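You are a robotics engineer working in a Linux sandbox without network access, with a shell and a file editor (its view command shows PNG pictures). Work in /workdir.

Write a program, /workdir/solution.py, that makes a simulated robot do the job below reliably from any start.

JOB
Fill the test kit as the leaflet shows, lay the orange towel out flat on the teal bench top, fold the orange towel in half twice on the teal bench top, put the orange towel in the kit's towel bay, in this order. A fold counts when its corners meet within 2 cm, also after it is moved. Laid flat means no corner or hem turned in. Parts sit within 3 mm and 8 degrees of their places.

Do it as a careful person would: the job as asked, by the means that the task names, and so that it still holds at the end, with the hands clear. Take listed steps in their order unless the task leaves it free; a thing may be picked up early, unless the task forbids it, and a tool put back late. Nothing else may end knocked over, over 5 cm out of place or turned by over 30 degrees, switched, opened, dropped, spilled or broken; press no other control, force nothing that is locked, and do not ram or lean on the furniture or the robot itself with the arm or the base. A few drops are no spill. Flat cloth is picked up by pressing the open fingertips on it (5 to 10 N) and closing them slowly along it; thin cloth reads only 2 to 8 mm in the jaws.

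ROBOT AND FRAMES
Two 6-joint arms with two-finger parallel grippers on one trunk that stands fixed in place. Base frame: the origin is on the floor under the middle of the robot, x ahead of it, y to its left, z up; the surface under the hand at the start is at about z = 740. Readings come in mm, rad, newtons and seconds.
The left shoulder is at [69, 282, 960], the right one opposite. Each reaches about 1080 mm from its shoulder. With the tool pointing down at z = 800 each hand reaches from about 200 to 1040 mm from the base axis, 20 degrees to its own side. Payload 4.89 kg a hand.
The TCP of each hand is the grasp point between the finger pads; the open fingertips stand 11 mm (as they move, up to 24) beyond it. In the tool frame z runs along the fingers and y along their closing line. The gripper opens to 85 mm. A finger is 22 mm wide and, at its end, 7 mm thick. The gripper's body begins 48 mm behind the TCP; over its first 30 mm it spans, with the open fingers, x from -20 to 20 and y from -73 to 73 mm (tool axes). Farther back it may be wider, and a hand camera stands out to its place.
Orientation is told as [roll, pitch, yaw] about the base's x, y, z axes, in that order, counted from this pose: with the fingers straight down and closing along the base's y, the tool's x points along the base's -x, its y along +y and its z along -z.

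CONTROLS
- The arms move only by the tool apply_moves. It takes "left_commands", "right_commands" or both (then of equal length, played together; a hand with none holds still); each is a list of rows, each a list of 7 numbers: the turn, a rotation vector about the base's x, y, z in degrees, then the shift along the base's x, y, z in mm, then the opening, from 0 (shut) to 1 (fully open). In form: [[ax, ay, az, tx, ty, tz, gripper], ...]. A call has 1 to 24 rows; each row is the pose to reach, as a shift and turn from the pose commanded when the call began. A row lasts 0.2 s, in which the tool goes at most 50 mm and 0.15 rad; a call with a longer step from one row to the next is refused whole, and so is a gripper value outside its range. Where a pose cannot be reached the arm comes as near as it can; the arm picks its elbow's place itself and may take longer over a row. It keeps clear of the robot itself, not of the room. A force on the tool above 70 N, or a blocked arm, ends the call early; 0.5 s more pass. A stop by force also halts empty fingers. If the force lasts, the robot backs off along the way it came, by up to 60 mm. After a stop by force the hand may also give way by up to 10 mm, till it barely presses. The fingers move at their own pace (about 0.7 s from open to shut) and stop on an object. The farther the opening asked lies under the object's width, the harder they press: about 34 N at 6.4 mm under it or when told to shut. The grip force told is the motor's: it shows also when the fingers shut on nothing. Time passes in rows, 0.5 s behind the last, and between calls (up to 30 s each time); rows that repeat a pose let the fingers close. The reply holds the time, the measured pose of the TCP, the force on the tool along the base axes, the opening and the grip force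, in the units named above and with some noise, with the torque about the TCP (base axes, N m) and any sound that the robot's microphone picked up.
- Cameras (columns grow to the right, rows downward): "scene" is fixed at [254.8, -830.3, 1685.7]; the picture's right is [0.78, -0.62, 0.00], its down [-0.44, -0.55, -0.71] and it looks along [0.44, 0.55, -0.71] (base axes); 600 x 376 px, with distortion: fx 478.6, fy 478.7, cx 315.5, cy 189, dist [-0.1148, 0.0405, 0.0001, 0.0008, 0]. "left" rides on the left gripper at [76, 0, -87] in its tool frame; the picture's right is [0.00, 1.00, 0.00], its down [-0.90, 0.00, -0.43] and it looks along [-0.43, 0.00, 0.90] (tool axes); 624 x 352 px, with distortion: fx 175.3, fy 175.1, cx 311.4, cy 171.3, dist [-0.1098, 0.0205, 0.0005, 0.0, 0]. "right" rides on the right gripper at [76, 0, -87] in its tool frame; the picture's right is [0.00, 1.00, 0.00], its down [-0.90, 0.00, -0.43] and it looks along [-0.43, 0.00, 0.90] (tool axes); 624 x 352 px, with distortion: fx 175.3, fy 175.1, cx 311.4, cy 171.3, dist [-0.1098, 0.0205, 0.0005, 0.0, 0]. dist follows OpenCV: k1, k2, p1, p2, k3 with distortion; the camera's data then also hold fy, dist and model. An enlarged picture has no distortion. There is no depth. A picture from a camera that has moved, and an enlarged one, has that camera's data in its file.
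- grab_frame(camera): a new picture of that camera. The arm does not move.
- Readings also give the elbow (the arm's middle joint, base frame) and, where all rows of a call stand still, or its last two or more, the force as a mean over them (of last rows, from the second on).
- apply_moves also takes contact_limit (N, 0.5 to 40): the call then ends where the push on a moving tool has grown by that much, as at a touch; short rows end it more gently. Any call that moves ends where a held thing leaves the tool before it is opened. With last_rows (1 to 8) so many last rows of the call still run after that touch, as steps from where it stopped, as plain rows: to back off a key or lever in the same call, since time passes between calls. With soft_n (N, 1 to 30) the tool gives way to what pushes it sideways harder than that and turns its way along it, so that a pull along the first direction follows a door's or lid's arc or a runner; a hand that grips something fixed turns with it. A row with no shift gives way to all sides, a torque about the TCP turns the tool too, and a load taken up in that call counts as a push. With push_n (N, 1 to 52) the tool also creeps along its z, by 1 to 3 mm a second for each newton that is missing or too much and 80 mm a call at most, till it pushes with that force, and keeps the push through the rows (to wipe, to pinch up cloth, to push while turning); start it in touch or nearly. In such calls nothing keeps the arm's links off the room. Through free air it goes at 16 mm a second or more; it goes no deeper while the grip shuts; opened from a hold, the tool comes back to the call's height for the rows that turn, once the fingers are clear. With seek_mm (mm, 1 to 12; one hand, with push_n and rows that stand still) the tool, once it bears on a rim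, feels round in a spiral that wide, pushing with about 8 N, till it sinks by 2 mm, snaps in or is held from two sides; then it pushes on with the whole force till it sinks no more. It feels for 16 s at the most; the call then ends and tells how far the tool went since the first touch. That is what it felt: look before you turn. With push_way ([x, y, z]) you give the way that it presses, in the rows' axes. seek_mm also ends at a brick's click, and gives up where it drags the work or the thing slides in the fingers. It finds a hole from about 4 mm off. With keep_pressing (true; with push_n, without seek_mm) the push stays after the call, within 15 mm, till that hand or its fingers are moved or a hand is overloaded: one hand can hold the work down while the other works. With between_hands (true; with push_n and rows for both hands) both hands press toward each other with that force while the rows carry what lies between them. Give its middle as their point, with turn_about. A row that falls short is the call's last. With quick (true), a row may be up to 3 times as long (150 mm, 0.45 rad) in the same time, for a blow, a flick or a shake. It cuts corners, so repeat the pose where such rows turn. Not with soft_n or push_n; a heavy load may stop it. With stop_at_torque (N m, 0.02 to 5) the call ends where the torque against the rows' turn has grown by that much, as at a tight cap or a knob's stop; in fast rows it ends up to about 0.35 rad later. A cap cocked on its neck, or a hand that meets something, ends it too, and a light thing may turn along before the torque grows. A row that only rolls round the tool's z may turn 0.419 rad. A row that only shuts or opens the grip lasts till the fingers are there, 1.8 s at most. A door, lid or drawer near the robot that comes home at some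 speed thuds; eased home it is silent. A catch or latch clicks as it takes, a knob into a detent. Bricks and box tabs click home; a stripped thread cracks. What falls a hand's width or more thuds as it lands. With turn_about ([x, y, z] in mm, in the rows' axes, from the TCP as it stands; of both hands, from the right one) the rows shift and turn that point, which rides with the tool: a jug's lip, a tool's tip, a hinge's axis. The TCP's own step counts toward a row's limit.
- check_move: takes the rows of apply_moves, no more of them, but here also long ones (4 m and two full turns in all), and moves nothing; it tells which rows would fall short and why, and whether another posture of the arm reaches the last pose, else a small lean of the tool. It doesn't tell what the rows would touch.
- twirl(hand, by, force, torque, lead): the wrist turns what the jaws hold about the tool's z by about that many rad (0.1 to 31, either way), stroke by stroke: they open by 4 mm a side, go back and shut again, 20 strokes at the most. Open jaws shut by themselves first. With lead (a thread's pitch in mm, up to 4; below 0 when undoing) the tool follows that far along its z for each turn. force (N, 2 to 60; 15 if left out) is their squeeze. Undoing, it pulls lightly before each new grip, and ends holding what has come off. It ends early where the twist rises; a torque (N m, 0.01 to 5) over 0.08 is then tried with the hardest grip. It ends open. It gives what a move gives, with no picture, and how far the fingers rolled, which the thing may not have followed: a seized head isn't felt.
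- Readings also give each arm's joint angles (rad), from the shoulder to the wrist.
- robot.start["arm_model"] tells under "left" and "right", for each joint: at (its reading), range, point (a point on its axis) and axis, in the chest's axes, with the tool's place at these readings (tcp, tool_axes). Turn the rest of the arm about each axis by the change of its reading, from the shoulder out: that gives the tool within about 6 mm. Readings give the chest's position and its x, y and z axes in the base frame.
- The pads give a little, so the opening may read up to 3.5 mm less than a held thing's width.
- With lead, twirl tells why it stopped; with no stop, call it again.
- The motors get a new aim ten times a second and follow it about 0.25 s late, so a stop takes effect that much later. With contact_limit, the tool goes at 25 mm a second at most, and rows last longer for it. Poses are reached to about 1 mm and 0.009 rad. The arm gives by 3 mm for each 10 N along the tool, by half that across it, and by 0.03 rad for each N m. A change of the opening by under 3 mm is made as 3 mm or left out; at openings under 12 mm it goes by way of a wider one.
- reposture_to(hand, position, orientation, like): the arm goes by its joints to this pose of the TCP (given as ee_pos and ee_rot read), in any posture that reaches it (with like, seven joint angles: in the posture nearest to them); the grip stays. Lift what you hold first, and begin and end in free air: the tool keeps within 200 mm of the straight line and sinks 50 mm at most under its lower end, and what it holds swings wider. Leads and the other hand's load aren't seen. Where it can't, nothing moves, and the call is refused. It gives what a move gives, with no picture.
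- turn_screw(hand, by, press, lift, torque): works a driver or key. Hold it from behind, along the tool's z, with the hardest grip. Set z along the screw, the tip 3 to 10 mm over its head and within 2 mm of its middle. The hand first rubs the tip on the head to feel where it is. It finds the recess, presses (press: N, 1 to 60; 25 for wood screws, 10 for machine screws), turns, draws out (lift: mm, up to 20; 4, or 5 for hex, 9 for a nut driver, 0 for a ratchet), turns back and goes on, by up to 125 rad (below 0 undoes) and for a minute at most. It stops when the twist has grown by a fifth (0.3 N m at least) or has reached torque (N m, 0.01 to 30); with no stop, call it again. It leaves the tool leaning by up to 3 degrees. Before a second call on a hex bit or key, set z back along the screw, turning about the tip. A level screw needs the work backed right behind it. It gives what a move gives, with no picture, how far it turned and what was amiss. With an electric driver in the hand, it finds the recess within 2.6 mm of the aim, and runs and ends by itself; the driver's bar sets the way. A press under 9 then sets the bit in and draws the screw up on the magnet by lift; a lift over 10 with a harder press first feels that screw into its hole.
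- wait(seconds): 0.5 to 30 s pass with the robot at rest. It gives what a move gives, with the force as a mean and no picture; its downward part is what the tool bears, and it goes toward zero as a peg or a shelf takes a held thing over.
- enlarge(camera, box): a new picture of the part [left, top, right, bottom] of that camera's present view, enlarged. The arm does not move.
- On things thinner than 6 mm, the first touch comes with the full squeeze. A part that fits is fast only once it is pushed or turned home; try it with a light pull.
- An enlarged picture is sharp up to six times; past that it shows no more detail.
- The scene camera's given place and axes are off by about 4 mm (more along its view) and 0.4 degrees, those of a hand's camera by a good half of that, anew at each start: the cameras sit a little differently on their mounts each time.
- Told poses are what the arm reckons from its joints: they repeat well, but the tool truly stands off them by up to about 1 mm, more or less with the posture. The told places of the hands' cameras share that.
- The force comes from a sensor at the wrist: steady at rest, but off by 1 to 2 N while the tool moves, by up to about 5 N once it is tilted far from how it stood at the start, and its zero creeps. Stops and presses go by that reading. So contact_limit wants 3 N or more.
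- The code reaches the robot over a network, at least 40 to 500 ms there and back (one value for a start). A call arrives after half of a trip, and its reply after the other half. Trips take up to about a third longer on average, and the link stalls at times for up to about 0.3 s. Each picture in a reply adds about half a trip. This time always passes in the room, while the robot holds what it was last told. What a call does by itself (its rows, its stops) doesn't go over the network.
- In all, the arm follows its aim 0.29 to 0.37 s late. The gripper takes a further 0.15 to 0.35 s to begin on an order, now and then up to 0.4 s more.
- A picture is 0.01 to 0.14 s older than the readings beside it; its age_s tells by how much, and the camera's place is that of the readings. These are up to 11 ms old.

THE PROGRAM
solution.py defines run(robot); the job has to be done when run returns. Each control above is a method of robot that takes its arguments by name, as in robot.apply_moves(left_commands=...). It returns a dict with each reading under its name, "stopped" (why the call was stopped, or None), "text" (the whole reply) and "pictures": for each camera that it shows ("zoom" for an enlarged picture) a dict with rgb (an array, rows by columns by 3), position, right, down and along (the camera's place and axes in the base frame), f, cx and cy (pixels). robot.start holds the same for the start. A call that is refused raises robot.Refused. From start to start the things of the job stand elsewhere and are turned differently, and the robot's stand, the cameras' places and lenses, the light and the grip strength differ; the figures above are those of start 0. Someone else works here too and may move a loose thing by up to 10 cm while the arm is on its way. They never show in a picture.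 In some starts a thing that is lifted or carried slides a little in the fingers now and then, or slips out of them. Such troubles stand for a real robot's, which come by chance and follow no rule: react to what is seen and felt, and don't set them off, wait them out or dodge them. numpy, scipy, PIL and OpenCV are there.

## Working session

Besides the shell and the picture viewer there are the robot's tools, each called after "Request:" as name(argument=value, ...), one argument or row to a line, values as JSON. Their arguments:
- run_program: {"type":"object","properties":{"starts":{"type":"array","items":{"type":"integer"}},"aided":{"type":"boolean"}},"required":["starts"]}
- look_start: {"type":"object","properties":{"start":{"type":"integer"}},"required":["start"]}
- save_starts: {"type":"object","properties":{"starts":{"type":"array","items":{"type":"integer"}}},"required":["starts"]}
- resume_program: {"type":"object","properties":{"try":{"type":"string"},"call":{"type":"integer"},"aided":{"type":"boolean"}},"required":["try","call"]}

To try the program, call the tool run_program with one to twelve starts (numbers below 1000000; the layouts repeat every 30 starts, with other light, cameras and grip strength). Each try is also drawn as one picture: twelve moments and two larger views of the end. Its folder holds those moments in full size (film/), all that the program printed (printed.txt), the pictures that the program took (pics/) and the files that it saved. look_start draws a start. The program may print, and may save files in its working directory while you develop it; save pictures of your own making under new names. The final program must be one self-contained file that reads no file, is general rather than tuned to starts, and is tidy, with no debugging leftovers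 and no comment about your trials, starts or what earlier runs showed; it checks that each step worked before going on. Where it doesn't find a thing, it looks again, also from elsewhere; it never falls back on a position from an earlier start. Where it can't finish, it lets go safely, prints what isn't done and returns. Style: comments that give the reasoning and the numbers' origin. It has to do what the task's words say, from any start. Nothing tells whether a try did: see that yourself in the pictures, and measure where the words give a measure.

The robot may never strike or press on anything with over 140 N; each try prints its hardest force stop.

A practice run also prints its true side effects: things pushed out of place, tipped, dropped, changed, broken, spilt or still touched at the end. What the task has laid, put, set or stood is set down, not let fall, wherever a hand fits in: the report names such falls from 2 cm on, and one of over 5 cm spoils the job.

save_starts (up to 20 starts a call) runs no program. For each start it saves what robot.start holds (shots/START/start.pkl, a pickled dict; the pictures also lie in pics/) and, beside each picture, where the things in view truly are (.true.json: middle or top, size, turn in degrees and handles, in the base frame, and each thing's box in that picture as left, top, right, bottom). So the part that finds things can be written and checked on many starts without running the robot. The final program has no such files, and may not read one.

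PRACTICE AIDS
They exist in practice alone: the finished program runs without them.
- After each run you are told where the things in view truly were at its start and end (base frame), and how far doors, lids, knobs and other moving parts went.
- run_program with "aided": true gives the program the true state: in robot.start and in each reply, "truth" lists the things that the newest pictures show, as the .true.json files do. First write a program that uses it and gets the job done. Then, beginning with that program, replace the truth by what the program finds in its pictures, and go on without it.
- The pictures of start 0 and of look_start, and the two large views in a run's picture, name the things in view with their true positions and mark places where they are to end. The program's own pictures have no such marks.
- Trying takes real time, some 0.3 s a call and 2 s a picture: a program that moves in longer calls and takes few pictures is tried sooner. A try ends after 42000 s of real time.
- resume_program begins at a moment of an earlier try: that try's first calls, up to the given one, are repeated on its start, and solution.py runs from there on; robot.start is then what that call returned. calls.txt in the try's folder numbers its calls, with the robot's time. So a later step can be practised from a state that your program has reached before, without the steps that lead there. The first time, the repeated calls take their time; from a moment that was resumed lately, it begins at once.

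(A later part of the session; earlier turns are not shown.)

```bash
cd /workdir; cat src/60_towel.py
```

```text
# ---------------------------------------------------------------- spreading and folding the towel

TIPS_DOWN = BENCH + tip_length(0)   # the TCP's height when the shut fingertips touch the bench
# A pinch raises a ridge only with 45 mm of cloth or more between the fingers; by a hem, 12 mm of it stay outside.
HEM_INSET, HEM_PINCH, WIDE_PINCH = 37.5, 50.0, 64.0
LENGTHWISE = -90.0                  # the towel is trailed along the bench's long side
# A pinch from above catches only the top layer or two, so the folded towel is taken by an edge that juts out over
# the bench's left side: far enough for a finger to get under it, not so far that it hangs down. The conveyor
# beside the bench leaves room for a lean of 48 degrees.
OVERHANG, EDGE_LEAN = 31.0, 45.0
TWO_SHEETS, FOUR_SHEETS = 1.5, 3.1  # the jaws read 2.3 to 2.9 mm on two sheets and 3.3 to 5.1 mm on four


class Hold:
    """One or two pinches on a line of the towel. turn is the direction across that line, in which they close."""

    def __init__(self, places, turn, openings, twists=None):
        self.places, self.turn, self.openings = places, turn, openings
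        self.twists = twists or {h: 0.0 for h in places}
        self.hands = list(places)
        self.middle = np.mean(list(places.values()), axis=0)
        self.span = 2 * np.linalg.norm(places[self.hands[0]] - self.middle)
        # The cameras point along the line toward the right hand's end, which is away from the leaflet. Between
        # close hands there is no room for the left one.
        self.wrists = {h: -90 if h == "left" and 0 < self.span < 150 else 90 for h in places}

    def room(self):
        return min(spare_reach(h, at(p, TIPS_DOWN + 120)) for h, p in self.places.items())

    def pose(self, hand, point, height, turn, twist=0.0, lean=0.0):
        """A hand's goal with its fingertips that high over a point, leaning toward the direction turn."""
        # check_move gave these least spans for upright hands; each degree of outward lean wins 10 mm.
        least = np.interp(turn, [-115, -90, -60, -20, 40, 90], [280, 230, 170, 105, 105, 180])
        splay = max(least - self.span, 0) / 10 if len(self.hands) == 2 else 0.0
        axes = (tilted(turn, lean) @ tilted(turn + 90 * SIDES[hand], splay)
                @ facing(min(turn + self.wrists[hand] + twist, most_yaw(hand, point))))
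        return at(point, BENCH + height) - axes[:, 2] * tip_length(0), axes

    def poses(self, middle, height, turn, lean=0.0, opening=None):
        return {h: (*self.pose(h, middle + SIDES[h] * self.span / 2 * heading(turn + 90), height, turn, lean=lean),
                    opening) for h in self.hands}


class Towel:
    """Both hands spread and fold the towel; the left one stows it."""

    def __init__(self, arms, eyes, kit):
        self.arms, self.eyes, self.kit = arms, eyes, kit
        self.front = self.left_edge = None
        self.last_seen = kit.case.origin + (50, 565)
        self.leading = np.zeros(2)      # the way in which the towel was last trailed
        self.chance = np.random.default_rng(0)

    def lane(self):
        """The two ends of the stretch along which the towel is trailed: beside the case, before the leaflet."""
        x, y = self.front + 182, max(self.kit.case.origin[1] + 186, -130)
        while spare_reach("left", (x + 135, y, TIPS_DOWN + 290)) < 12 and y < 0:
            y += 5
        return np.array([x, y]), np.array([x, y + 370])

    def parked(self, hand, beside):
        side = SIDES[hand]
        return np.array([450, side * max(side * beside + 330, 330), 1050])

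    def travel(self, goals):
        """Takes both hands to their goals over the things on the bench. They change places along x only while
        they are well apart along y, or the forearms would cross."""
        def apart(places):
            shift = max(280 - (places["left"][1] - places["right"][1]), 0) / 2
            return {h: places[h] + (0, SIDES[h] * shift, 0) for h in HANDS}

        raised = {h: self.arms.above(h, 850) for h in HANDS}
        legs = [{h: (place, None, None) for h, place in places.items()} for places in (raised, apart(raised))]
        legs += [{h: (place, *goals[h][1:]) for h, place in apart({h: goals[h][0] for h in HANDS}).items()}, goals]
        return self.follow(legs)

    def look_from(self, post, hand):
        self.travel({h: (post if h == hand else self.parked(h, post[1]), facing(), FULL_OPENING) for h in HANDS})
        return self.eyes.look(hand, WIDE)

    def measure_bench(self):
        """Finds the bench's front left corner. Seen from opposite wrist angles it also gives away the left camera's
        mount error, which would count twice in the second fold."""
        for x, y, z in ((70, 760, 1130), (0, 860, 1220), (0, 640, 1220)):
            corner = find_bench_corner(self.look_from(at(self.kit.case.origin + (x, y), z), "left"))
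            if corner is None:
                continue
            corners = []
            for yaw in (-90, 90):
                self.arms.move(left=(at(corner + (75, -70) + CAMERA_ARM * heading(yaw), 1000), facing(yaw), None))
                view = self.eyes.look("left", WIDE)
                corners.append(find_bench_corner(view))
            if all(c is not None and np.linalg.norm(c - corner) < 20 for c in corners):
                self.front, self.left_edge = np.mean(corners, axis=0)
                self.eyes.mount["left"][:3] += view.told_axes @ at((corners[0] - corners[1]) / 2, 0.0)
                return
        raise Unfinished("the bench's edges are not to be seen")

    def observe(self, z=BENCH + 2):
        """The towel's outline, from where it was last seen or else from all along the bench."""
        posts = [self.last_seen] + [np.array([self.front + 230, self.left_edge - y]) for y in (520, 200, 880)]
        shape = None
        for _ in range(6):
            post = at(posts.pop(0) + (15, 0), 1080)
            shape = find_towel(self.look_from(post, "right" if spare_reach("right", post) > 20 else "left"), z) or shape
            if shape is not None:
                self.last_seen = shape.middle
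                posts.insert(0, shape.middle)
            if not posts or shape is not None and shape.whole:
                break
        if shape is None:
            raise Unfinished("the towel is not to be seen")
        return shape

    def on_top(self, place):
        """Whether both fingers of a pinch there come down on the bench."""
        return place[0] > self.front + 42 and place[1] < self.left_edge - 42

    def follow(self, stations, **settings):
        return self.arms.move(**{h: [station[h] for station in stations] for h in stations[0]}, **settings)

    def hover(self, hold):
        goals = {h: (*hold.pose(h, p, 90, hold.turn, hold.twists[h]), hold.openings[h]) for h, p in hold.places.items()}
        for h in set(HANDS) - set(goals):
            goals[h] = (self.parked(h, hold.middle[1] + 120 * SIDES[h]), facing(), None)
        return not self.travel(goals)

    def holding(self, hands):
        return all(self.arms.width(h) > 0.5 for h in hands)

    def pinch(self, hold, raised=False):
        """Pinches up a ridge with each hand; a hand that comes up empty tries again, wider. Cloth that is raised
        above the bench is felt for first."""
        def goal(hand, height, opening):
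            return (*hold.pose(hand, hold.places[hand], height, hold.turn, hold.twists[hand]), opening)

        if not self.hover(hold):
            return False
        hands, thickness = hold.hands, 2.0
        if raised:
            hand, opening = hands[0], hold.openings[hands[0]]
            self.arms.move(step=5, options={"contact_limit": 3}, **{hand: goal(hand, 0, opening)})
            thickness = self.arms.position(hand)[2] - tip_length(opening) - BENCH
        for wider in (0, 12, 22):
            openings = {h: min(hold.openings[h] + wider, FULL_OPENING - 1) for h in hands}
            heights = {h: thickness + 5 + tip_length(openings[h]) - tip_length(0) for h in hands}
            if wider:
                self.arms.grip(**openings)
            self.arms.move(**{h: goal(h, heights[h], openings[h]) for h in hands})
            parts = np.linspace(0, 1, int(max(openings.values()) / 7) + 2)
            self.arms.move(options={"push_n": 8},
                           **{h: [goal(h, heights[h], openings[h] * (1 - part)) for part in parts] for h in hands})
            self.arms.move(step=12, **{h: goal(h, thickness + 18, 0) for h in hands})
            hands = [h for h in hold.hands if not self.holding([h])]
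            if not hands:
                return True
        self.let_go(hold.hands, WIDE_PINCH)
        return False

    def let_go(self, hands, opening):
        self.arms.grip(**{h: opening for h in hands})
        self.lift_off(hands)

    def lift_off(self, hands):
        self.arms.move(step=25, **{h: (self.arms.above(h, TIPS_DOWN + 75), None, None) for h in hands})

    def smooth_out(self, hold, place, turn, way, height, drag=0.0, opening=WIDE_PINCH):
        """Opens the fingers while they press: the rear one stays and pins the cloth, the front one wipes it out."""
        ahead = way * heading(turn)
        self.follow([hold.poses(place + (drag * min(k, 1) + width / 2) * ahead, height, turn, opening=width)
                     for k, width in enumerate([0, *np.linspace(0, opening, 6)])], options={"push_n": 6})
        self.lift_off(hold.hands)

    def set_down(self, hold, end, way):
        """Lands the flap that hangs out of the fingers so that it points ahead, and wipes the ridge flat."""
        ahead = self.leading = way * heading(LENGTHWISE)
        low = 3 + max(self.arms.width(h) for h in hold.hands) / 2
        # Going back on the last stretch keeps the flap from being tucked under.
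        back = end - 18 * ahead
        self.follow([hold.poses(end, low + 24, LENGTHWISE), hold.poses(back, low, LENGTHWISE)], step=15)
        self.smooth_out(hold, back, LENGTHWISE, way, low, drag=22)

    # ------------------------------------------------------------ laying it flat

    def seat_at(self, shape, tip, inward):
        """Place, closing direction and opening for pinching the towel by a tip, closing roughly along inward."""
        if tip.square:
            across, along = sorted(tip.sides, key=lambda side: -side @ inward)
            return tip.place + across * HEM_INSET + along * 15, angle_of(across), HEM_PINCH
        return shape.seat(tip.place, inward, 20), angle_of(inward), WIDE_PINCH

    def hold_for(self, shape, edge):
        """The way for the two hands to take an edge by its ends, or None."""
        for tips in (edge.tips, edge.tips[::-1]):
            seats = {h: self.seat_at(shape, tip, -edge.outward) for h, tip in zip(HANDS, tips)}
            turn = wrapped(angle_of(seats["left"][0] - seats["right"][0]) - 90)
            hold = Hold({h: s[0] for h, s in seats.items()}, turn, {h: s[2] for h, s in seats.items()},
                        {h: wrapped(s[1] - turn, 180) for h, s in seats.items()})
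            if -118 < turn <= 62 and hold.room() > 10 and hold.span > 150 and all(map(self.on_top, hold.places.values())):
                return hold
        return None

    def spread(self, hold, outward):
        """Lifts an edge, draws it taut and trails the towel down behind it."""
        if not self.pinch(hold):
            return
        way = np.sign(outward @ heading(hold.turn))
        start, end = self.lane()[::-int(way)]
        middle = (start + end) / 2
        hold.span = min(hold.span - 8, SIDE)
        stopped = self.follow([hold.poses(hold.middle + (middle - hold.middle) * (0.2 + 0.8 * part),
                                          130 + 170 * min(1.5 * part, 1), hold.turn + (LENGTHWISE - hold.turn) * part)
                               for part in (0, 0.33, 0.67, 1)], step=40)
        if not stopped and hold.span < SIDE - 10:
            stations = []
            for hold.span in np.arange(hold.span + 8, SIDE + 1, 8):
                stations.append(hold.poses(middle, 300, LENGTHWISE))
            self.follow(stations, options={"contact_limit": 3})
            left, right = (self.arms.position(h) + self.arms.axes(h)[:, 2] * tip_length(0) for h in HANDS)
            hold.span = np.linalg.norm(left - right) - 5
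        self.follow([hold.poses(start, 285, LENGTHWISE), hold.poses(end - 0.04 * (end - start), 38, LENGTHWISE)], step=35)
        self.set_down(hold, end, way)
        self.last_seen = end - 0.2 * (end - start)

    def drag(self, place, closing, opening, raised=False):
        """Lifts the towel by one pinch and trails it out to its length, within reach of both hands."""
        hand = max(HANDS, key=lambda h: spare_reach(h, at(place, 900)))
        hold = Hold({hand: place}, wrapped(closing + 90, 180) - 90, {hand: opening})
        if not self.pinch(hold, raised):
            return
        way = SIDES[hand]
        start, end = self.lane()[::-int(way)]
        other = "right" if hand == "left" else "left"
        self.arms.move(**{hand: (at(place, TIPS_DOWN + (300 if raised else 220)), None, None),
                          other: (self.parked(other, end[1]), None, None)})
        self.follow([hold.poses(start + part * (end - start), z, LENGTHWISE)
                     for part, z in ((-0.1 if hand == "left" else 0, 340), (0.96, 38))], step=40)
        self.set_down(hold, end, way)
        self.last_seen = end - 0.35 * (end - start)

    def wipe_corner(self, quad, k):
        outward = unit(quad.outward[k - 1] + quad.outward[k])
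        # A corner that is turned in reaches twice as far inward as its fold does; the wipe begins behind it.
        inset = np.clip(2 * quad.blunt[k] + 14, 36, 90)
        place = quad.corners[k] - inset * outward
        hand = max(HANDS, key=lambda h: spare_reach(h, at(place, 900)))
        hold = Hold({hand: place}, wrapped(angle_of(outward) + 90, 180) - 90, {hand: 0.0})
        if self.hover(hold):
            self.follow([hold.poses(place, 5, hold.turn)])
            self.smooth_out(hold, place, hold.turn, np.sign(outward @ heading(hold.turn)), 5,
                            opening=min(inset + 14, FULL_OPENING))

    def improve(self, shape, idle, turn_over=False):
        """Takes the likeliest hem. The longer nothing has improved, the more is left to chance. Trailed the other
        way, the towel comes to lie on its other face."""
        choices = []
        for edge in shape.edges():
            hold = self.hold_for(shape, edge) if edge.length > 170 else None
            if hold is None:
                continue
            cost = 0.8 * max(290 - edge.length, 0) + 4 * max(edge.length - 305, 0) + 1.5 * edge.bulge + 0.3 * edge.dent
            cost += sum(35 * (not tip.square) + 20 * (not tip.real) for tip in edge.tips)
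            cost += sum(min(300 * shape.roughness(p, hold.turn + hold.twists[h]), 50) for h, p in hold.places.items())
            # What trailed has hung free and is likely to be a hem; the edge that led was bunched in the fingers.
            cost += 30 * edge.outward @ self.leading + self.chance.uniform(0, 50 * idle)
            choices.append((cost, hold, -edge.outward if turn_over else edge.outward))
        if choices:
            self.spread(*min(choices, key=lambda choice: choice[0])[1:])
            return
        seats = [(60 * tip.square + self.chance.uniform(0, 50 * idle) + np.linalg.norm(tip.place - shape.middle),
                  self.seat_at(shape, tip, unit(shape.middle - tip.place))) for tip in shape.tips]
        seats = [(merit, seat) for merit, seat in seats if self.on_top(seat[0])] + [(0, (shape.middle, 0, WIDE_PINCH))]
        self.drag(*max(seats, key=lambda seat: seat[0])[1])

    def lay_flat(self):
        """Works on the towel until its outline is a full square, and returns that."""
        best, idle, wipes = 0.0, 0, 0
        for _ in range(20):
            shape = self.observe()
            quad = Quad(shape)
            # Wrinkles leave a corner up to 7 mm short of where its hems meet; one that is turned in stays 13 mm short.
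            blunt = quad.blunt.max()
            if shape.share > 0.92 and quad.measures(SIDE, SIDE, 4) and (blunt < 5 or wipes):
                return quad
            nearly = shape.share > 0.9 and quad.lengths.min() > 0.92 * SIDE and quad.lengths.max() < 1.05 * SIDE
            if nearly and 5 <= blunt < 45 and wipes < (2 if blunt < 11 else 1):
                wipes += 1
                for k in np.flatnonzero(quad.blunt >= max(5, blunt / 2)):
                    self.wipe_corner(quad, k)
            elif nearly and 11 <= blunt < 45:
                # A corner that wiping does not open is underneath, and too light to fall open when it hangs.
                self.improve(shape, 0, turn_over=True)
                quad, wipes = Quad(self.observe()), 0
                k = (quad.blunt * ((quad.corners - self.last_seen) @ self.leading < 0)).argmax()
                if 11 <= quad.blunt[k] < 45:
                    self.wipe_corner(quad, k)
            elif self.kit.case.covers(shape.middle, 20):
                self.drag(shape.seat(self.kit.case.point(BAY_MIDDLE), heading(0), 35), 0, WIDE_PINCH, raised=True)
            else:
                idle = 0 if shape.share > best + 0.03 else min(idle + 1, 3)
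                best, wipes = max(best, shape.share), 0
                self.improve(shape, idle)
        raise Unfinished("the towel does not lie flat")

    # ------------------------------------------------------------ folding and stowing

    def first_fold(self, quad):
        """Lifts the towel by its midline, so that it hangs doubled, and trails it down toward the robot."""
        k = quad.side_toward(90)
        left, right = quad.middles[k], quad.middles[k - 2]
        along = unit(left - right)
        hold = Hold({"left": left - 16 * along, "right": right + 16 * along}, wrapped(angle_of(along) - 90),
                    {h: HEM_PINCH for h in HANDS})
        if not self.pinch(hold):
            return False
        depth = SIDE / 2 - HEM_PINCH / 2
        # Beside the leaflet, and not so near the trunk or so far to the left that the right arm runs out of room.
        start = np.array([max(self.front + 335, 615), min(self.left_edge - 220, 370)])
        while spare_reach("right", at(start - (0, hold.span / 2), TIPS_DOWN + depth + 35)) < 15:
            start[1] -= 5
        self.follow([hold.poses(hold.middle, depth + 35, hold.turn), hold.poses(start, depth + 35, 0)], step=25)
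        landing = ((0, depth + 18), (125, depth - 20), (225, 25), (260, 8))
        self.follow([hold.poses(start - (x, 0), z, 0) for x, z in landing], step=30)
        # The ridge stands up between the fingers; going on with them half open lays it over into the crease.
        self.arms.grip(left=26, right=26)
        self.follow([hold.poses(start - (x, 0), z, 0) for x, z in ((300, 10), (320, 78))], step=20)
        self.last_seen = start - (200, 0)
        return True

    def slide(self, quad, facing_now, overhang):
        """Draws the folded towel under the lightly pressing fingertips till the side that now faces that direction
        overhangs the left edge. The layers cling to each other better than to the bench, so they move as one."""
        k = quad.side_toward(facing_now)
        middle, turn = quad.axis(k)
        turn, behind = wrapped(turn), SIDE / 4 - 8
        place = middle + ((quad.middles[k] - middle) @ heading(turn) - behind) * heading(turn)
        end = np.array([place[0], self.left_edge + overhang - behind])
        touch = BENCH + tip_length(FULL_OPENING)
        if self.travel({"left": (at(place, 850), facing(turn), FULL_OPENING),
                        "right": (self.parked("right", place[1]), facing(), None)}):
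            return False
        self.arms.move(left=(at(place, touch + 10), None, None))
        self.arms.move(left=(at(place, touch - 4), None, None), step=2, options={"contact_limit": 3})
        # The turn is finished before a corner can swing out over the edge.
        for goal in (np.maximum(place, end - (0, 80)), end):
            self.arms.move(left=(at(goal, self.arms.position("left")[2]), facing(90), None), step=12,
                           options={"push_n": 3})
        self.lift_off(["left"])
        self.last_seen = middle + end - place
        return np.linalg.norm(self.arms.position("left")[:2] - end) < 10

    def jaw(self, point, height, lean, opening, turn):
        """A goal for the left hand, leaning toward turn, with the tip of its lower finger that high over a point."""
        axes = tilted(turn, lean) @ facing(turn - 90)
        across = axes[:, 1] * np.sign(axes[2, 1])
        return at(point, BENCH + height) + across * opening / 2 - axes[:, 2] * tip_length(opening), axes, opening

    def take_edge(self, quad, aside, thickness):
        """Takes all layers by the overhanging side, that far ahead of its middle: the lower finger comes up under
        them, then the upper one shuts. Returns the fingertips' place and the outward direction, or None if the jaws
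        hold less than that thickness."""
        middle, turn = quad.axis(quad.side_toward(90))
        outward = heading(turn)
        brink = middle + aside * heading(turn - 90)
        brink = brink + (self.left_edge - brink[1]) / outward[1] * outward

        def stations(*path):
            return [self.jaw(brink + out * outward, z, EDGE_LEAN, opening, turn) for out, z, opening in path]

        if self.travel({"left": stations((48, 70, 84))[0], "right": (self.parked("right", brink[1]), facing(), None)}):
            return None
        self.arms.move(left=stations((48, -15, 84)), step=30)
        self.arms.move(left=stations((35, -32, 84), (6, -32, 84)), step=20, options={"contact_limit": 8})
        # The hem sticks to the pad, so the finger swings outward as it rises, to keep the cloth straight.
        self.arms.move(left=stations((14, -20, 76), (15, -10, 64), (11, 8, 50)), step=8)
        self.arms.move(left=stations(*[(11, 8, opening) for opening in (38, 26, 14, 0)]))
        self.arms.grip(left=0)
        if self.arms.width("left") > thickness:
            return brink + 11 * outward, turn
        self.arms.move(left=stations((20, 8, 40), (55, 25, 40), (55, 80, 40)), step=15)
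        return None

    def pick_up(self, quad, length, facing_now, overhang, aside, thickness):
        """Slides the folded towel to the edge and takes it there; a grip that misses a layer is tried again with more
        overhang. Returns the outline, the fingertips' place and the outward direction, or None."""
        for more in (0, 3, 7, 11):
            if not self.slide(quad, facing_now, overhang + more):
                return None
            quad, facing_now = Quad(self.observe()), 90
            if not quad.measures(length, SIDE / 2, 12):
                return None
            if abs(quad.middles[:, 1].max() - self.left_edge - overhang - more) < 9:
                taken = self.take_edge(quad, aside, thickness)
                if taken:
                    return (quad, *taken)
                quad = Quad(self.observe())
        return None

    def second_fold(self, quad):
        """Turns the overhanging end of the strip over onto its other end, as one turns a page."""
        # The corners are on the long side away from the robot, so the grip is a little to that side.
        aside = 12.0
        taken = self.pick_up(quad, SIDE, 90, OVERHANG, aside, TWO_SHEETS)
        if not taken:
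            return False
        quad, seat, turn = taken
        outward = heading(turn)
        reach = (seat - quad.corners[(quad.corners @ heading(turn - 135)).argmax()]) @ outward
        far = seat - reach * outward

        def stations(*path):
            return [self.jaw(far + s * outward, z, lean, opening, turn) for s, z, lean, opening in path]

        self.arms.move(left=stations((240, 58, 35, 0), (160, 118, 0.1, 0)), step=20)
        # The lying half may have slid meanwhile; from up here its end is in plain view.
        shape = find_towel(self.eyes.look("left", [162, 40, 462, 250]), BENCH + 3)
        if shape is not None:
            along, across = turned(shape.outline - far, -turn).T
            end = along[(np.abs(along) < 25) & (np.abs(across + 35) < 18)]
            flanks = across[np.abs(along - 35) < 12]
            if len(end) > 25 and len(flanks) > 30 and abs(np.ptp(flanks) - SIDE / 2) < 15:
                far = far + turned((np.median(end), (flanks.min() + flanks.max()) / 2 - aside), turn)
        # The hem falls about 12 mm beyond the fingertips. Stowing will work the top layer back and sideways by some
        # 3 mm each, which is allowed for here.
        end, far = 12 - 3, far + 3 * heading(turn + 90)
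        self.arms.move(left=stations((end + 80, 100, -25, 0), (end + 30, 55, -38, 0), (end, 12, -38, 0)), step=20)
        self.arms.move(left=stations(*[(end, 12, -38, opening) for opening in (14, 24, 34)]))
        self.arms.move(left=stations((end - 35, 12, -38, 34), (end - 50, 82, -38, 34)), step=12)
        self.last_seen = far + SIDE / 4 * outward
        return True

    def stow(self, quad):
        """Carries the stack by its free edges, which keeps the layers together, and trails it down into the bay."""
        self.kit.locate_case()
        aside = -15.0
        # The stack is stiffer than the strip, and its shortest layer needs a good hold too.
        taken = self.pick_up(quad, SIDE / 2, -90, OVERHANG + 3, aside, FOUR_SHEETS)
        if not taken:
            return False
        _, seat, turn = taken
        bay, along = self.kit.case.point(BAY_MIDDLE + (aside, 0)), 90 + self.kit.case.yaw

        def station(s, z, lean, opening=0.0):
            return self.jaw(bay + s * heading(along), BAY_FLOOR - BENCH + z, lean, opening, along)

        # Where the bay is at the end of the arm's reach, the hand leans flatter, then lands short and pushes on.
        for short, flatter in [(max(extra - 9, 0), min(extra, 9)) for extra in range(0, 45, 3)]:
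            if spare_reach("left", *station(short - 48, 120, EDGE_LEAN + flatter)[:2]) > 5:
                break
        lifting = [self.jaw(seat - s * heading(turn), z, EDGE_LEAN, 0, turn) for s, z in ((35, 60), (90, 125), (110, 185))]
        self.arms.move(left=lifting, right=[(self.parked("right", bay[1]), None, None)] * len(lifting), step=30)
        self.arms.move(left=station(short, 181, EDGE_LEAN + flatter), step=35)
        # The hanging crease touches down near the bay's far wall; the hand then draws back as it sinks.
        landing = ((short - 45, 165, 45 + flatter), (short - 48, 120, 45 + flatter), (short, 82, 45),
                   (short + 36, 42, 42), (short / 2 + 52, 17, 35), (52, 16, 35))
        self.arms.move(left=[station(*stop) for stop in landing], step=16)
        self.arms.move(left=[station(52, 16, 35, opening) for opening in (14, 26, 36)])
        self.arms.move(left=[station(84, 26, 35, 36), station(105, 96, 35, 36)], step=12)
        self.last_seen = bay
        return True

    def is_stowed(self):
        shape = self.observe(BAY_FLOOR + 9)
        inside = np.abs(self.kit.case.local(shape.outline) - BAY_MIDDLE) < BAY_SIZE / 2 + 3
        return bool(inside.all()) and Quad(shape).measures(SIDE / 2, SIDE / 2, 8)

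    def put_away(self):
        """A fold that has not come out neat is shaken out and made anew."""
        self.measure_bench()
        for _ in range(4):
            if not self.first_fold(self.lay_flat()):
                continue
            quad = Quad(self.observe())
            if not (quad.measures(SIDE, SIDE / 2, 10) and self.second_fold(quad)):
                continue
            quad = Quad(self.observe())
            if quad.measures(SIDE / 2, SIDE / 2, 8) and self.stow(quad) and self.is_stowed():
                return
        raise Unfinished("the towel is not folded neatly and stowed")
```

```bash
cd /workdir; cat src/30_kit_vision.py
```

```text
# ---------------------------------------------------------------- the kit and its parts

# Heights were felt with the arm, sizes measured in calibrated pictures. The case's frame has its origin in
# the green pocket, with x toward the towel bay.
FOAM = BENCH + 24
POCKET_FLOOR = BENCH + 12
BAY_FLOOR = BENCH + 4
CASE_OUTLINE = ((-93, -108), (235, 108))
FOAM_OUTLINE = ((-88, -103), (39, 103))
BAY_MIDDLE, BAY_SIZE = np.array([135.0, 0.0]), np.array([190.0, 206.0])

# kind: height, outer radius, width where it is gripped
PARTS = {"red": (30, 26, 52), "green": (30, 26, 52), "blue": (30, 26, 52),
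         "large": (32, 16, 22.5), "medium": (32, 13.5, 18.9), "small": (32, 11, 15.1),
         "coupling": (36, 10, 19.5)}
GAUGES = ("red", "green", "blue")
ADAPTERS = ("large", "medium", "small")

# In the leaflet's order: kind, place in the case, radius of the pocket.
POCKETS = [("red", (0, -68), 26.6), ("green", (0, 0), 26.6), ("blue", (0, 68), 26.6),
           ("large", (-65, -82), 16.7), ("medium", (-65, -15), 14.2), ("small", (-65, 52), 11.75),
           ("coupling", (-65, -48), 9.75), ("coupling", (-65, 18), 9.75), ("coupling", (-65, 84), 9.75)]

DIAL_RADIUS, DIAL_HEIGHT = 21.7, 29.0
NEEDLE_ANGLE = 135.0     # of the resting needle when the dial reads upright from the front of the case
HEXAGON_ANGLE = 90.0     # the leaflet shows the adapters' corners pointing along the row


def within(local, outline, margin=0.0):
    return ((local > np.array(outline[0]) - margin) & (local < np.array(outline[1]) + margin)).all(-1)


class Case:
    def __init__(self, origin, yaw):
        self.origin, self.yaw = np.asarray(origin, float), float(yaw)

    def point(self, local):
        return self.origin + turned(local, self.yaw)

    def local(self, point):
        return turned(point - self.origin, -self.yaw)

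    def covers(self, point, margin=0.0):
        return bool(within(self.local(point), CASE_OUTLINE, margin))

    def floor(self, point):
        """The height that a thing dropped there comes to rest on."""
        return FOAM if within(self.local(point), FOAM_OUTLINE) else BAY_FLOOR if self.covers(point) else BENCH

    def walls(self):
        """The rim and the foam's step, as rows of (x, y, radius)."""
        (x0, y0), (x1, y1) = CASE_OUTLINE
        points = [(x, y) for x in np.arange(x0, x1, 8) for y in (y0, y1)]
        points += [(x, y) for x in (x0, FOAM_OUTLINE[1][0], x1) for y in np.arange(y0, y1, 8)]
        return at(self.point(points), 3.0)


def find_case(view):
    """Matches the case's drawing (pale foam with dark pockets, bench all round it) to a view from high up."""
    plan = Plan(view, view.place[:2] - (380, 620), view.place[:2] + (480, 620), FOAM, 3.0)
    hsv = cv2.cvtColor(plan.rgb, cv2.COLOR_RGB2HSV)
    foam = ((hsv[..., 1] < 45) & (hsv[..., 2] > 105) & (hsv[..., 2] < 200)).astype(np.float32)
    teal = np.where(plan.seen, coloured(plan.rgb, "teal"), 0.5).astype(np.float32)
    offsets = np.stack(np.meshgrid(np.arange(-60, 100), np.arange(-80, 80)), -1) * plan.grain

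    def contrast(field, plus, minus):
        kernel = (plus / plus.sum() - minus / minus.sum()).astype(np.float32)
        return cv2.filter2D(field, -1, kernel, anchor=(60, 80), borderType=cv2.BORDER_REPLICATE)

    def match(yaw):
        local = turned(offsets, -yaw)
        holes = np.any([np.linalg.norm(local - place, axis=-1) < radius for _, place, radius in POCKETS], axis=0)
        block = within(local, FOAM_OUTLINE)
        walls = within(local, FOAM_OUTLINE, 7) & ~block
        box = within(local, CASE_OUTLINE)
        score = (contrast(foam, block & ~holes, holes | walls)
                 + contrast(teal, within(local, CASE_OUTLINE, 24) & ~box, box))
        _, best, _, cell = cv2.minMaxLoc(score)
        return best, yaw, cell

    rough = max(match(yaw) for yaw in range(-28, 29, 7))[1]
    score, yaw, cell = max(match(rough + change) for change in (-3, -1.5, 0, 1.5, 3))
    return Case(plan.point(cell), yaw) if score > 0.9 else None


def pocket_rims(view, case, numbers, span):
    field = whiteness(view.rgb)
    return [(n, rim_pixels(view, field, case.point(POCKETS[n][1]), POCKETS[n][2], FOAM, span)) for n in numbers]


def rim_errors(view, case, rims):
    errors = [np.linalg.norm(view.on_plane(pixels, FOAM) - case.point(POCKETS[n][1]), axis=1) - POCKETS[n][2]
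              for n, pixels in rims]
    # Blur makes all dark holes look smaller alike.
    pooled = np.concatenate(errors)
    shrink = np.clip(pooled, -1.5, 1.0).mean() if len(pooled) else 0.0
    return [e - shrink for e in errors]


def refine_case(view, case, empty, spans=(6, 2.5)):
    """Fits the case to the rims of its empty pockets; also gives the share of each rim that agrees."""
    for span in spans:
        rims = pocket_rims(view, case, empty, span)
        before = case.yaw

        def errors(q):
            # With one pocket left the yaw is not observable, so it is held lightly where it was.
            return np.concatenate(rim_errors(view, Case(q[:2], q[2]), rims) + [[0.3 * (q[2] - before)]])

        q = np.array([*case.origin, case.yaw])
        for scale in (span / 3, 0.4):
            q = least_squares(errors, q, loss="cauchy", f_scale=scale).x
        case = Case(q[:2], q[2])
    return case, {n: np.sum(np.abs(e) < 0.8) / 48 for n, e in zip(empty, rim_errors(view, case, rims))}


def fit_mount(views, case):
    """The camera's mount error that makes all views of the empty pockets agree, and the case's place.

    The pockets leave only 0.75 mm a side while the mount is off by several mm. Views from opposite wrist
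    angles separate the mount's shift from the case's place, and the pockets' spacing fixes the height.
    """
    everything = range(len(POCKETS))
    rims = [pocket_rims(view, refine_case(view, case, everything, (7, 3))[0], everything, 2.0) for view in views]
    spread = np.array([3, 3, 3, 0.005, 0.005, 0.005])

    def errors(q):
        found = [0.3 * q[:6]]
        for view, seen in zip(views, rims):
            view.remount(q[:6] * spread)
            # A far view has coarser pixels and counts for less.
            found += [e * 200 / (view.place[2] - FOAM) for e in rim_errors(view, Case(q[6:8], q[8]), seen)]
        return np.concatenate(found)

    fit = least_squares(errors, [0] * 6 + [*case.origin, case.yaw], loss="soft_l1", f_scale=0.4)
    errors(fit.x)
    return fit.x[:6] * spread, Case(fit.x[6:8], fit.x[8]), float(np.median(np.abs(fit.fun)))


class Part:
    """A part resting at the height base. Upright (tilt 0), turn is its needle's or hexagon's angle, if known;
    lying (tilt 90), turn is the direction of its top end. Tilt 180 is upside down; None is on or against something."""

    def __init__(self, kind, place, base=BENCH, turn=None, tilt=0):
        self.kind, self.place, self.base, self.turn, self.tilt = kind, np.asarray(place, float), base, turn, tilt
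        self.height, self.radius, self.width = PARTS[kind]
        self.measured = False


def alike(kind):
    """The kinds that are told from this one for sure only from close by."""
    return ADAPTERS if kind in ADAPTERS else (kind,)


def paint(view, plan, kind):
    """Where the plan shows that kind's colour."""
    if kind in GAUGES:
        return coloured(plan.rgb, kind)
    return coloured(plan.rgb, "brass or yellow" if view.glares else "brass" if kind in ADAPTERS else "yellow")


def silhouette(view, plan, solids):
    """What convex solids, each given by rings of points, hide of the plan."""
    mask = np.zeros(plan.seen.shape, np.uint8)
    for solid in solids:
        cells = plan.cell(view.on_plane(view.pixels(np.vstack(solid)), plan.z))
        cv2.fillConvexPoly(mask, cv2.convexHull(np.round(cells * 16).astype(np.int32)), 1, shift=4)
    return mask


def adapter_outline(view, part, turn, plan):
    """An adapter is a hexagon 12 mm high under a slightly tapering stub."""
    hexagon = part.place + turned(circle(part.radius, 6), turn)
    stub = [at(part.place + circle(part.width / 2 + grow, 20), part.base + z) for grow, z in ((0.3, 12), (-0.5, 32))]
    return silhouette(view, plan, [[at(hexagon, part.base), at(hexagon, part.base + 12)], stub])


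def unexplained(view, plan, seated):
    """The plan without the parts that sit in their pockets."""
    solids = [[at(p.place + circle(p.radius + 3, 20), FOAM), at(p.place + circle(p.width / 2 + 3, 20), p.base + p.height)]
              for p in seated]
    return plan.seen & (1 - silhouette(view, plan, solids))


def filled(mask):
    return ndimage.binary_fill_holes(mask).astype(np.uint8)


def spot_parts(view, low, high, case, seated=()):
    """The parts in a stretch of the view, each to within a few mm, and each taken for upright."""
    plan = Plan(view, low, high, BENCH + 30, 1.0)
    free = unexplained(view, plan, seated)
    teal, orange = (warmth(plan.rgb) < -15).astype(np.uint8), coloured(plan.rgb, "orange")
    parts = []

    def rested(kind, spot, height):
        base = case.floor(spot)
        return Part(kind, view.on_plane(view.pixels(at(spot, plan.z)), base + height), base)

    def patches(mask, narrowest, least, most, ring):
        mask = filled(cv2.morphologyEx(mask & free, cv2.MORPH_CLOSE, plan.disc(3)))
        _, _, stats, centres = cv2.connectedComponentsWithStats(
            cv2.morphologyEx(mask, cv2.MORPH_OPEN, plan.disc(narrowest)))
        for spot, area in zip(plan.point(centres[1:]), stats[1:, cv2.CC_STAT_AREA]):
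            # The leaflet's drawings and the towel's highlights have the same colours, but no bench round them.
            bench, cloth = (plan.sample(field, spot + circle(ring)).mean() for field in (teal, orange))
            if least < area < most and (case.covers(spot) or bench > 0.25 and cloth < (0.2 if view.glares else 0.6)):
                yield spot, area

    white = ((whiteness(plan.rgb) > min(165, 0.88 * view.white)) & free).astype(np.float32)
    distance = np.linalg.norm(np.mgrid[-27:28, -27:28], axis=0)
    face, rim = distance < 19, (distance > 23) & (distance < 26)
    dial = cv2.filter2D(white, -1, (face / face.sum() - rim / rim.sum()).astype(np.float32))
    for _ in range(8):
        _, score, _, cell = cv2.minMaxLoc(dial)
        if score < 0.45:
            break
        cv2.circle(dial, cell, 40, 0, -1)
        spot = plan.point(cell)
        tint = [np.median(plan.sample(plan.rgb[..., c].astype(float), spot + circle(24.5))) for c in range(3)]
        # In glare the foam between the coloured pockets is as white as a dial.
        if np.ptp(tint) > 18 and max(tint) - np.median(tint) > 10 and not (view.glares and case.covers(spot)):
            parts.append(rested(GAUGES[int(np.argmax(tint))], spot, 30))
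    # A fallen gauge shows no dial, only its colour; so does the floor of its empty pocket.
    for kind, place, _ in POCKETS[:len(GAUGES)]:
        if all(p.kind != kind for p in parts):
            parts += [rested(kind, spot, 30) for spot, _ in patches(paint(view, plan, kind), 17, 800, 4200, 52)
                      if np.linalg.norm(spot - case.point(place)) > 16]

    # In glare only a cap's flank keeps its colour.
    caps = patches(paint(view, plan, "coupling"), 5 if view.glares else 9, 130, 1700, 26)
    parts += [rested("coupling", spot, 28) for spot, _ in caps]
    for spot, area in patches(paint(view, plan, "small"), 9, 130, 1700, 26):
        # Blur thins the mask by about a tenth of its area.
        parts.append(min((rested(kind, spot, 13) for kind in ADAPTERS),
                         key=lambda p: abs(0.9 * adapter_outline(view, p, 0, plan).sum() - area)))
    return parts


def shows_part(view, part):
    """Whether there is such a part's top where it should be."""
    top = part.base + part.height
    if part.kind in GAUGES:
        found = view.sample(whiteness(view.rgb), at(part.place + circle(10), top)) > min(150, 0.85 * view.white)
    else:
        found = view.sample(warmth(view.rgb), at(part.place + circle(0.38 * part.width), top)) > 12
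    return found.mean() > 0.35


def top_view(part, offsets):
    """Which offsets from the part's middle show its colour from straight above, and which show pale metal or dial."""
    if part.tilt != 90:
        distance = np.linalg.norm(offsets, axis=-1)
        eye = 0 if part.tilt or part.kind == "coupling" else DIAL_RADIUS if part.kind in GAUGES else part.width / 4
        return (distance >= eye) & (distance < part.radius * (0.91 if part.kind in ADAPTERS else 1)), distance < eye
    along, across = np.moveaxis(turned(offsets, -part.turn), -1, 0)
    body = (np.abs(along) < part.height / 2) & (np.abs(across) < np.where(along < -4, part.radius, part.width / 2))
    steel = body & (along < 0) & (part.kind == "coupling")
    return body & ~steel, steel


def examine_part(view, rough, seated):
    """How a part near the given one stands or lies, in a view from straight above; None if there is none."""
    plan = Plan(view, rough.place - 64, rough.place + 64, rough.base + max(rough.radius, 15), 0.8)
    free = unexplained(view, plan, seated)
    level = whiteness(plan.rgb)
    pale = (np.ptp(plan.rgb, axis=-1) < 0.25 * plan.rgb.max(-1)) & (level > np.median(level) + 22) & free
    offsets = np.stack(np.meshgrid(*[np.arange(-46, 47) * plan.grain] * 2), -1)
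    near = cv2.circle(np.zeros_like(free), tuple(plan.cell(rough.place).astype(int).tolist()), 34, 1, -1)
    best, found = 0.55, None
    for kind in alike(rough.kind):
        fields = (paint(view, plan, kind) & free).astype(np.float32), pale.astype(np.float32)
        poses = [(None, 0)] + [(turn, 90) for turn in range(-180, 180, 6)]
        # A coupling on its head hides its colour, and in glare it would pass for an adapter on its head.
        poses += [(None, 180)] * (kind in GAUGES or kind in ADAPTERS and not view.glares)
        for turn, tilt in poses:
            part = Part(kind, rough.place, rough.base, turn, tilt)
            colour, metal = top_view(part, offsets)
            body = (colour | metal).astype(np.uint8)
            fringe = cv2.dilate(body, plan.disc(7)) - body
            # The share of the body that has the right colours, less the share of its fringe that has them too.
            score = sum(cv2.filter2D(field, -1, (wanted / body.sum() - weight * fringe / fringe.sum()).astype(np.float32))
                        for field, wanted, weight in zip(fields, (colour, metal), (1.0, 0.5)))
            _, score, _, cell = cv2.minMaxLoc(score, near)
            if score > best:
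                best, found, part.place = score, part, plan.point(cell)
    if found is None:
        patch = cv2.morphologyEx(filled(paint(view, plan, rough.kind) & free), cv2.MORPH_OPEN, plan.disc(9))
        for contour in cv2.findContours(patch, cv2.RETR_EXTERNAL, cv2.CHAIN_APPROX_SIMPLE)[0]:
            cell, radius = cv2.minEnclosingCircle(contour)
            if np.linalg.norm(plan.point(cell) - rough.place) < 30 and 0.6 < radius * plan.grain / rough.radius < 2.4:
                found = Part(rough.kind, plan.point(cell), rough.base, tilt=None)
    return found


def needle_angle(view, place, z):
    redness = view.rgb[..., 0] - view.rgb[..., 1:].mean(-1)
    spokes = at(place + circle(1.0, 180)[:, None] * np.arange(4, 15)[:, None], z)
    tint = ndimage.gaussian_filter1d(view.sample(redness, spokes).mean(1), 1.5, mode="wrap")
    return 2.0 * tint.argmax() if tint.max() - np.median(tint) > 5 else None


def measure_part(view, rough):
    """A part's exact place, size and turn from a close view; None unless it stands there upright."""
    top = rough.base + rough.height
    if rough.kind in GAUGES:
        z = rough.base + DIAL_HEIGHT
        place, share = fit_circle(view, -whiteness(view.rgb), rough.place, DIAL_RADIUS, z, (4, 2))
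        return Part(rough.kind, place, rough.base, needle_angle(view, place, z)) if share > 0.6 else None
    if rough.kind == "coupling":
        # Only on the side away from the camera does the cap's top edge stand against the background.
        away = unit(rough.place - view.place[:2])
        place, share = fit_circle(view, -warmth(view.rgb), rough.place, 9.4, top, (6, 2.5),
                                  keep=lambda offsets: offsets @ away > -1)
        return Part("coupling", place, rough.base) if share > 0.6 else None

    plan = Plan(view, rough.place - 40, rough.place + 40, top, 0.4)
    brass = (warmth(plan.rgb) > (8 if view.glares else 22)).astype(np.uint8)
    brass = cv2.morphologyEx(brass, cv2.MORPH_OPEN, plan.disc(1.2))
    count, _, stats, centres = cv2.connectedComponentsWithStats(filled(brass) - brass)
    bores = [(plan.point(centres[n]), np.sqrt(stats[n, cv2.CC_STAT_AREA] / np.pi) * plan.grain)
             for n in range(1, count)]
    bores = [(place, radius) for place, radius in bores if 2 < radius < 7 and np.linalg.norm(place - rough.place) < 12]
    if not bores:
        return None
    place = min(bores, key=lambda bore: np.linalg.norm(bore[0] - rough.place))[0]
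    # Other warm things beside it would spoil the match, so only the largest outline's surroundings count.
    near = cv2.dilate(adapter_outline(view, Part("large", place, rough.base), 0, plan), plan.disc(7))
    brass = filled(brass) & near & (1 - coloured(plan.rgb, "orange"))

    def overlap(kind, turn):
        outline = adapter_outline(view, Part(kind, place, rough.base), turn, plan)
        return (outline & brass).sum() / (outline | brass).sum(), kind, turn

    share, kind, turn = max(overlap(kind, turn) for kind in ADAPTERS for turn in range(0, 60, 10))
    share, kind, turn = max(overlap(kind, turn + change) for change in range(-8, 9, 2))
    return Part(kind, place, rough.base, turn) if share > 0.75 else None
```

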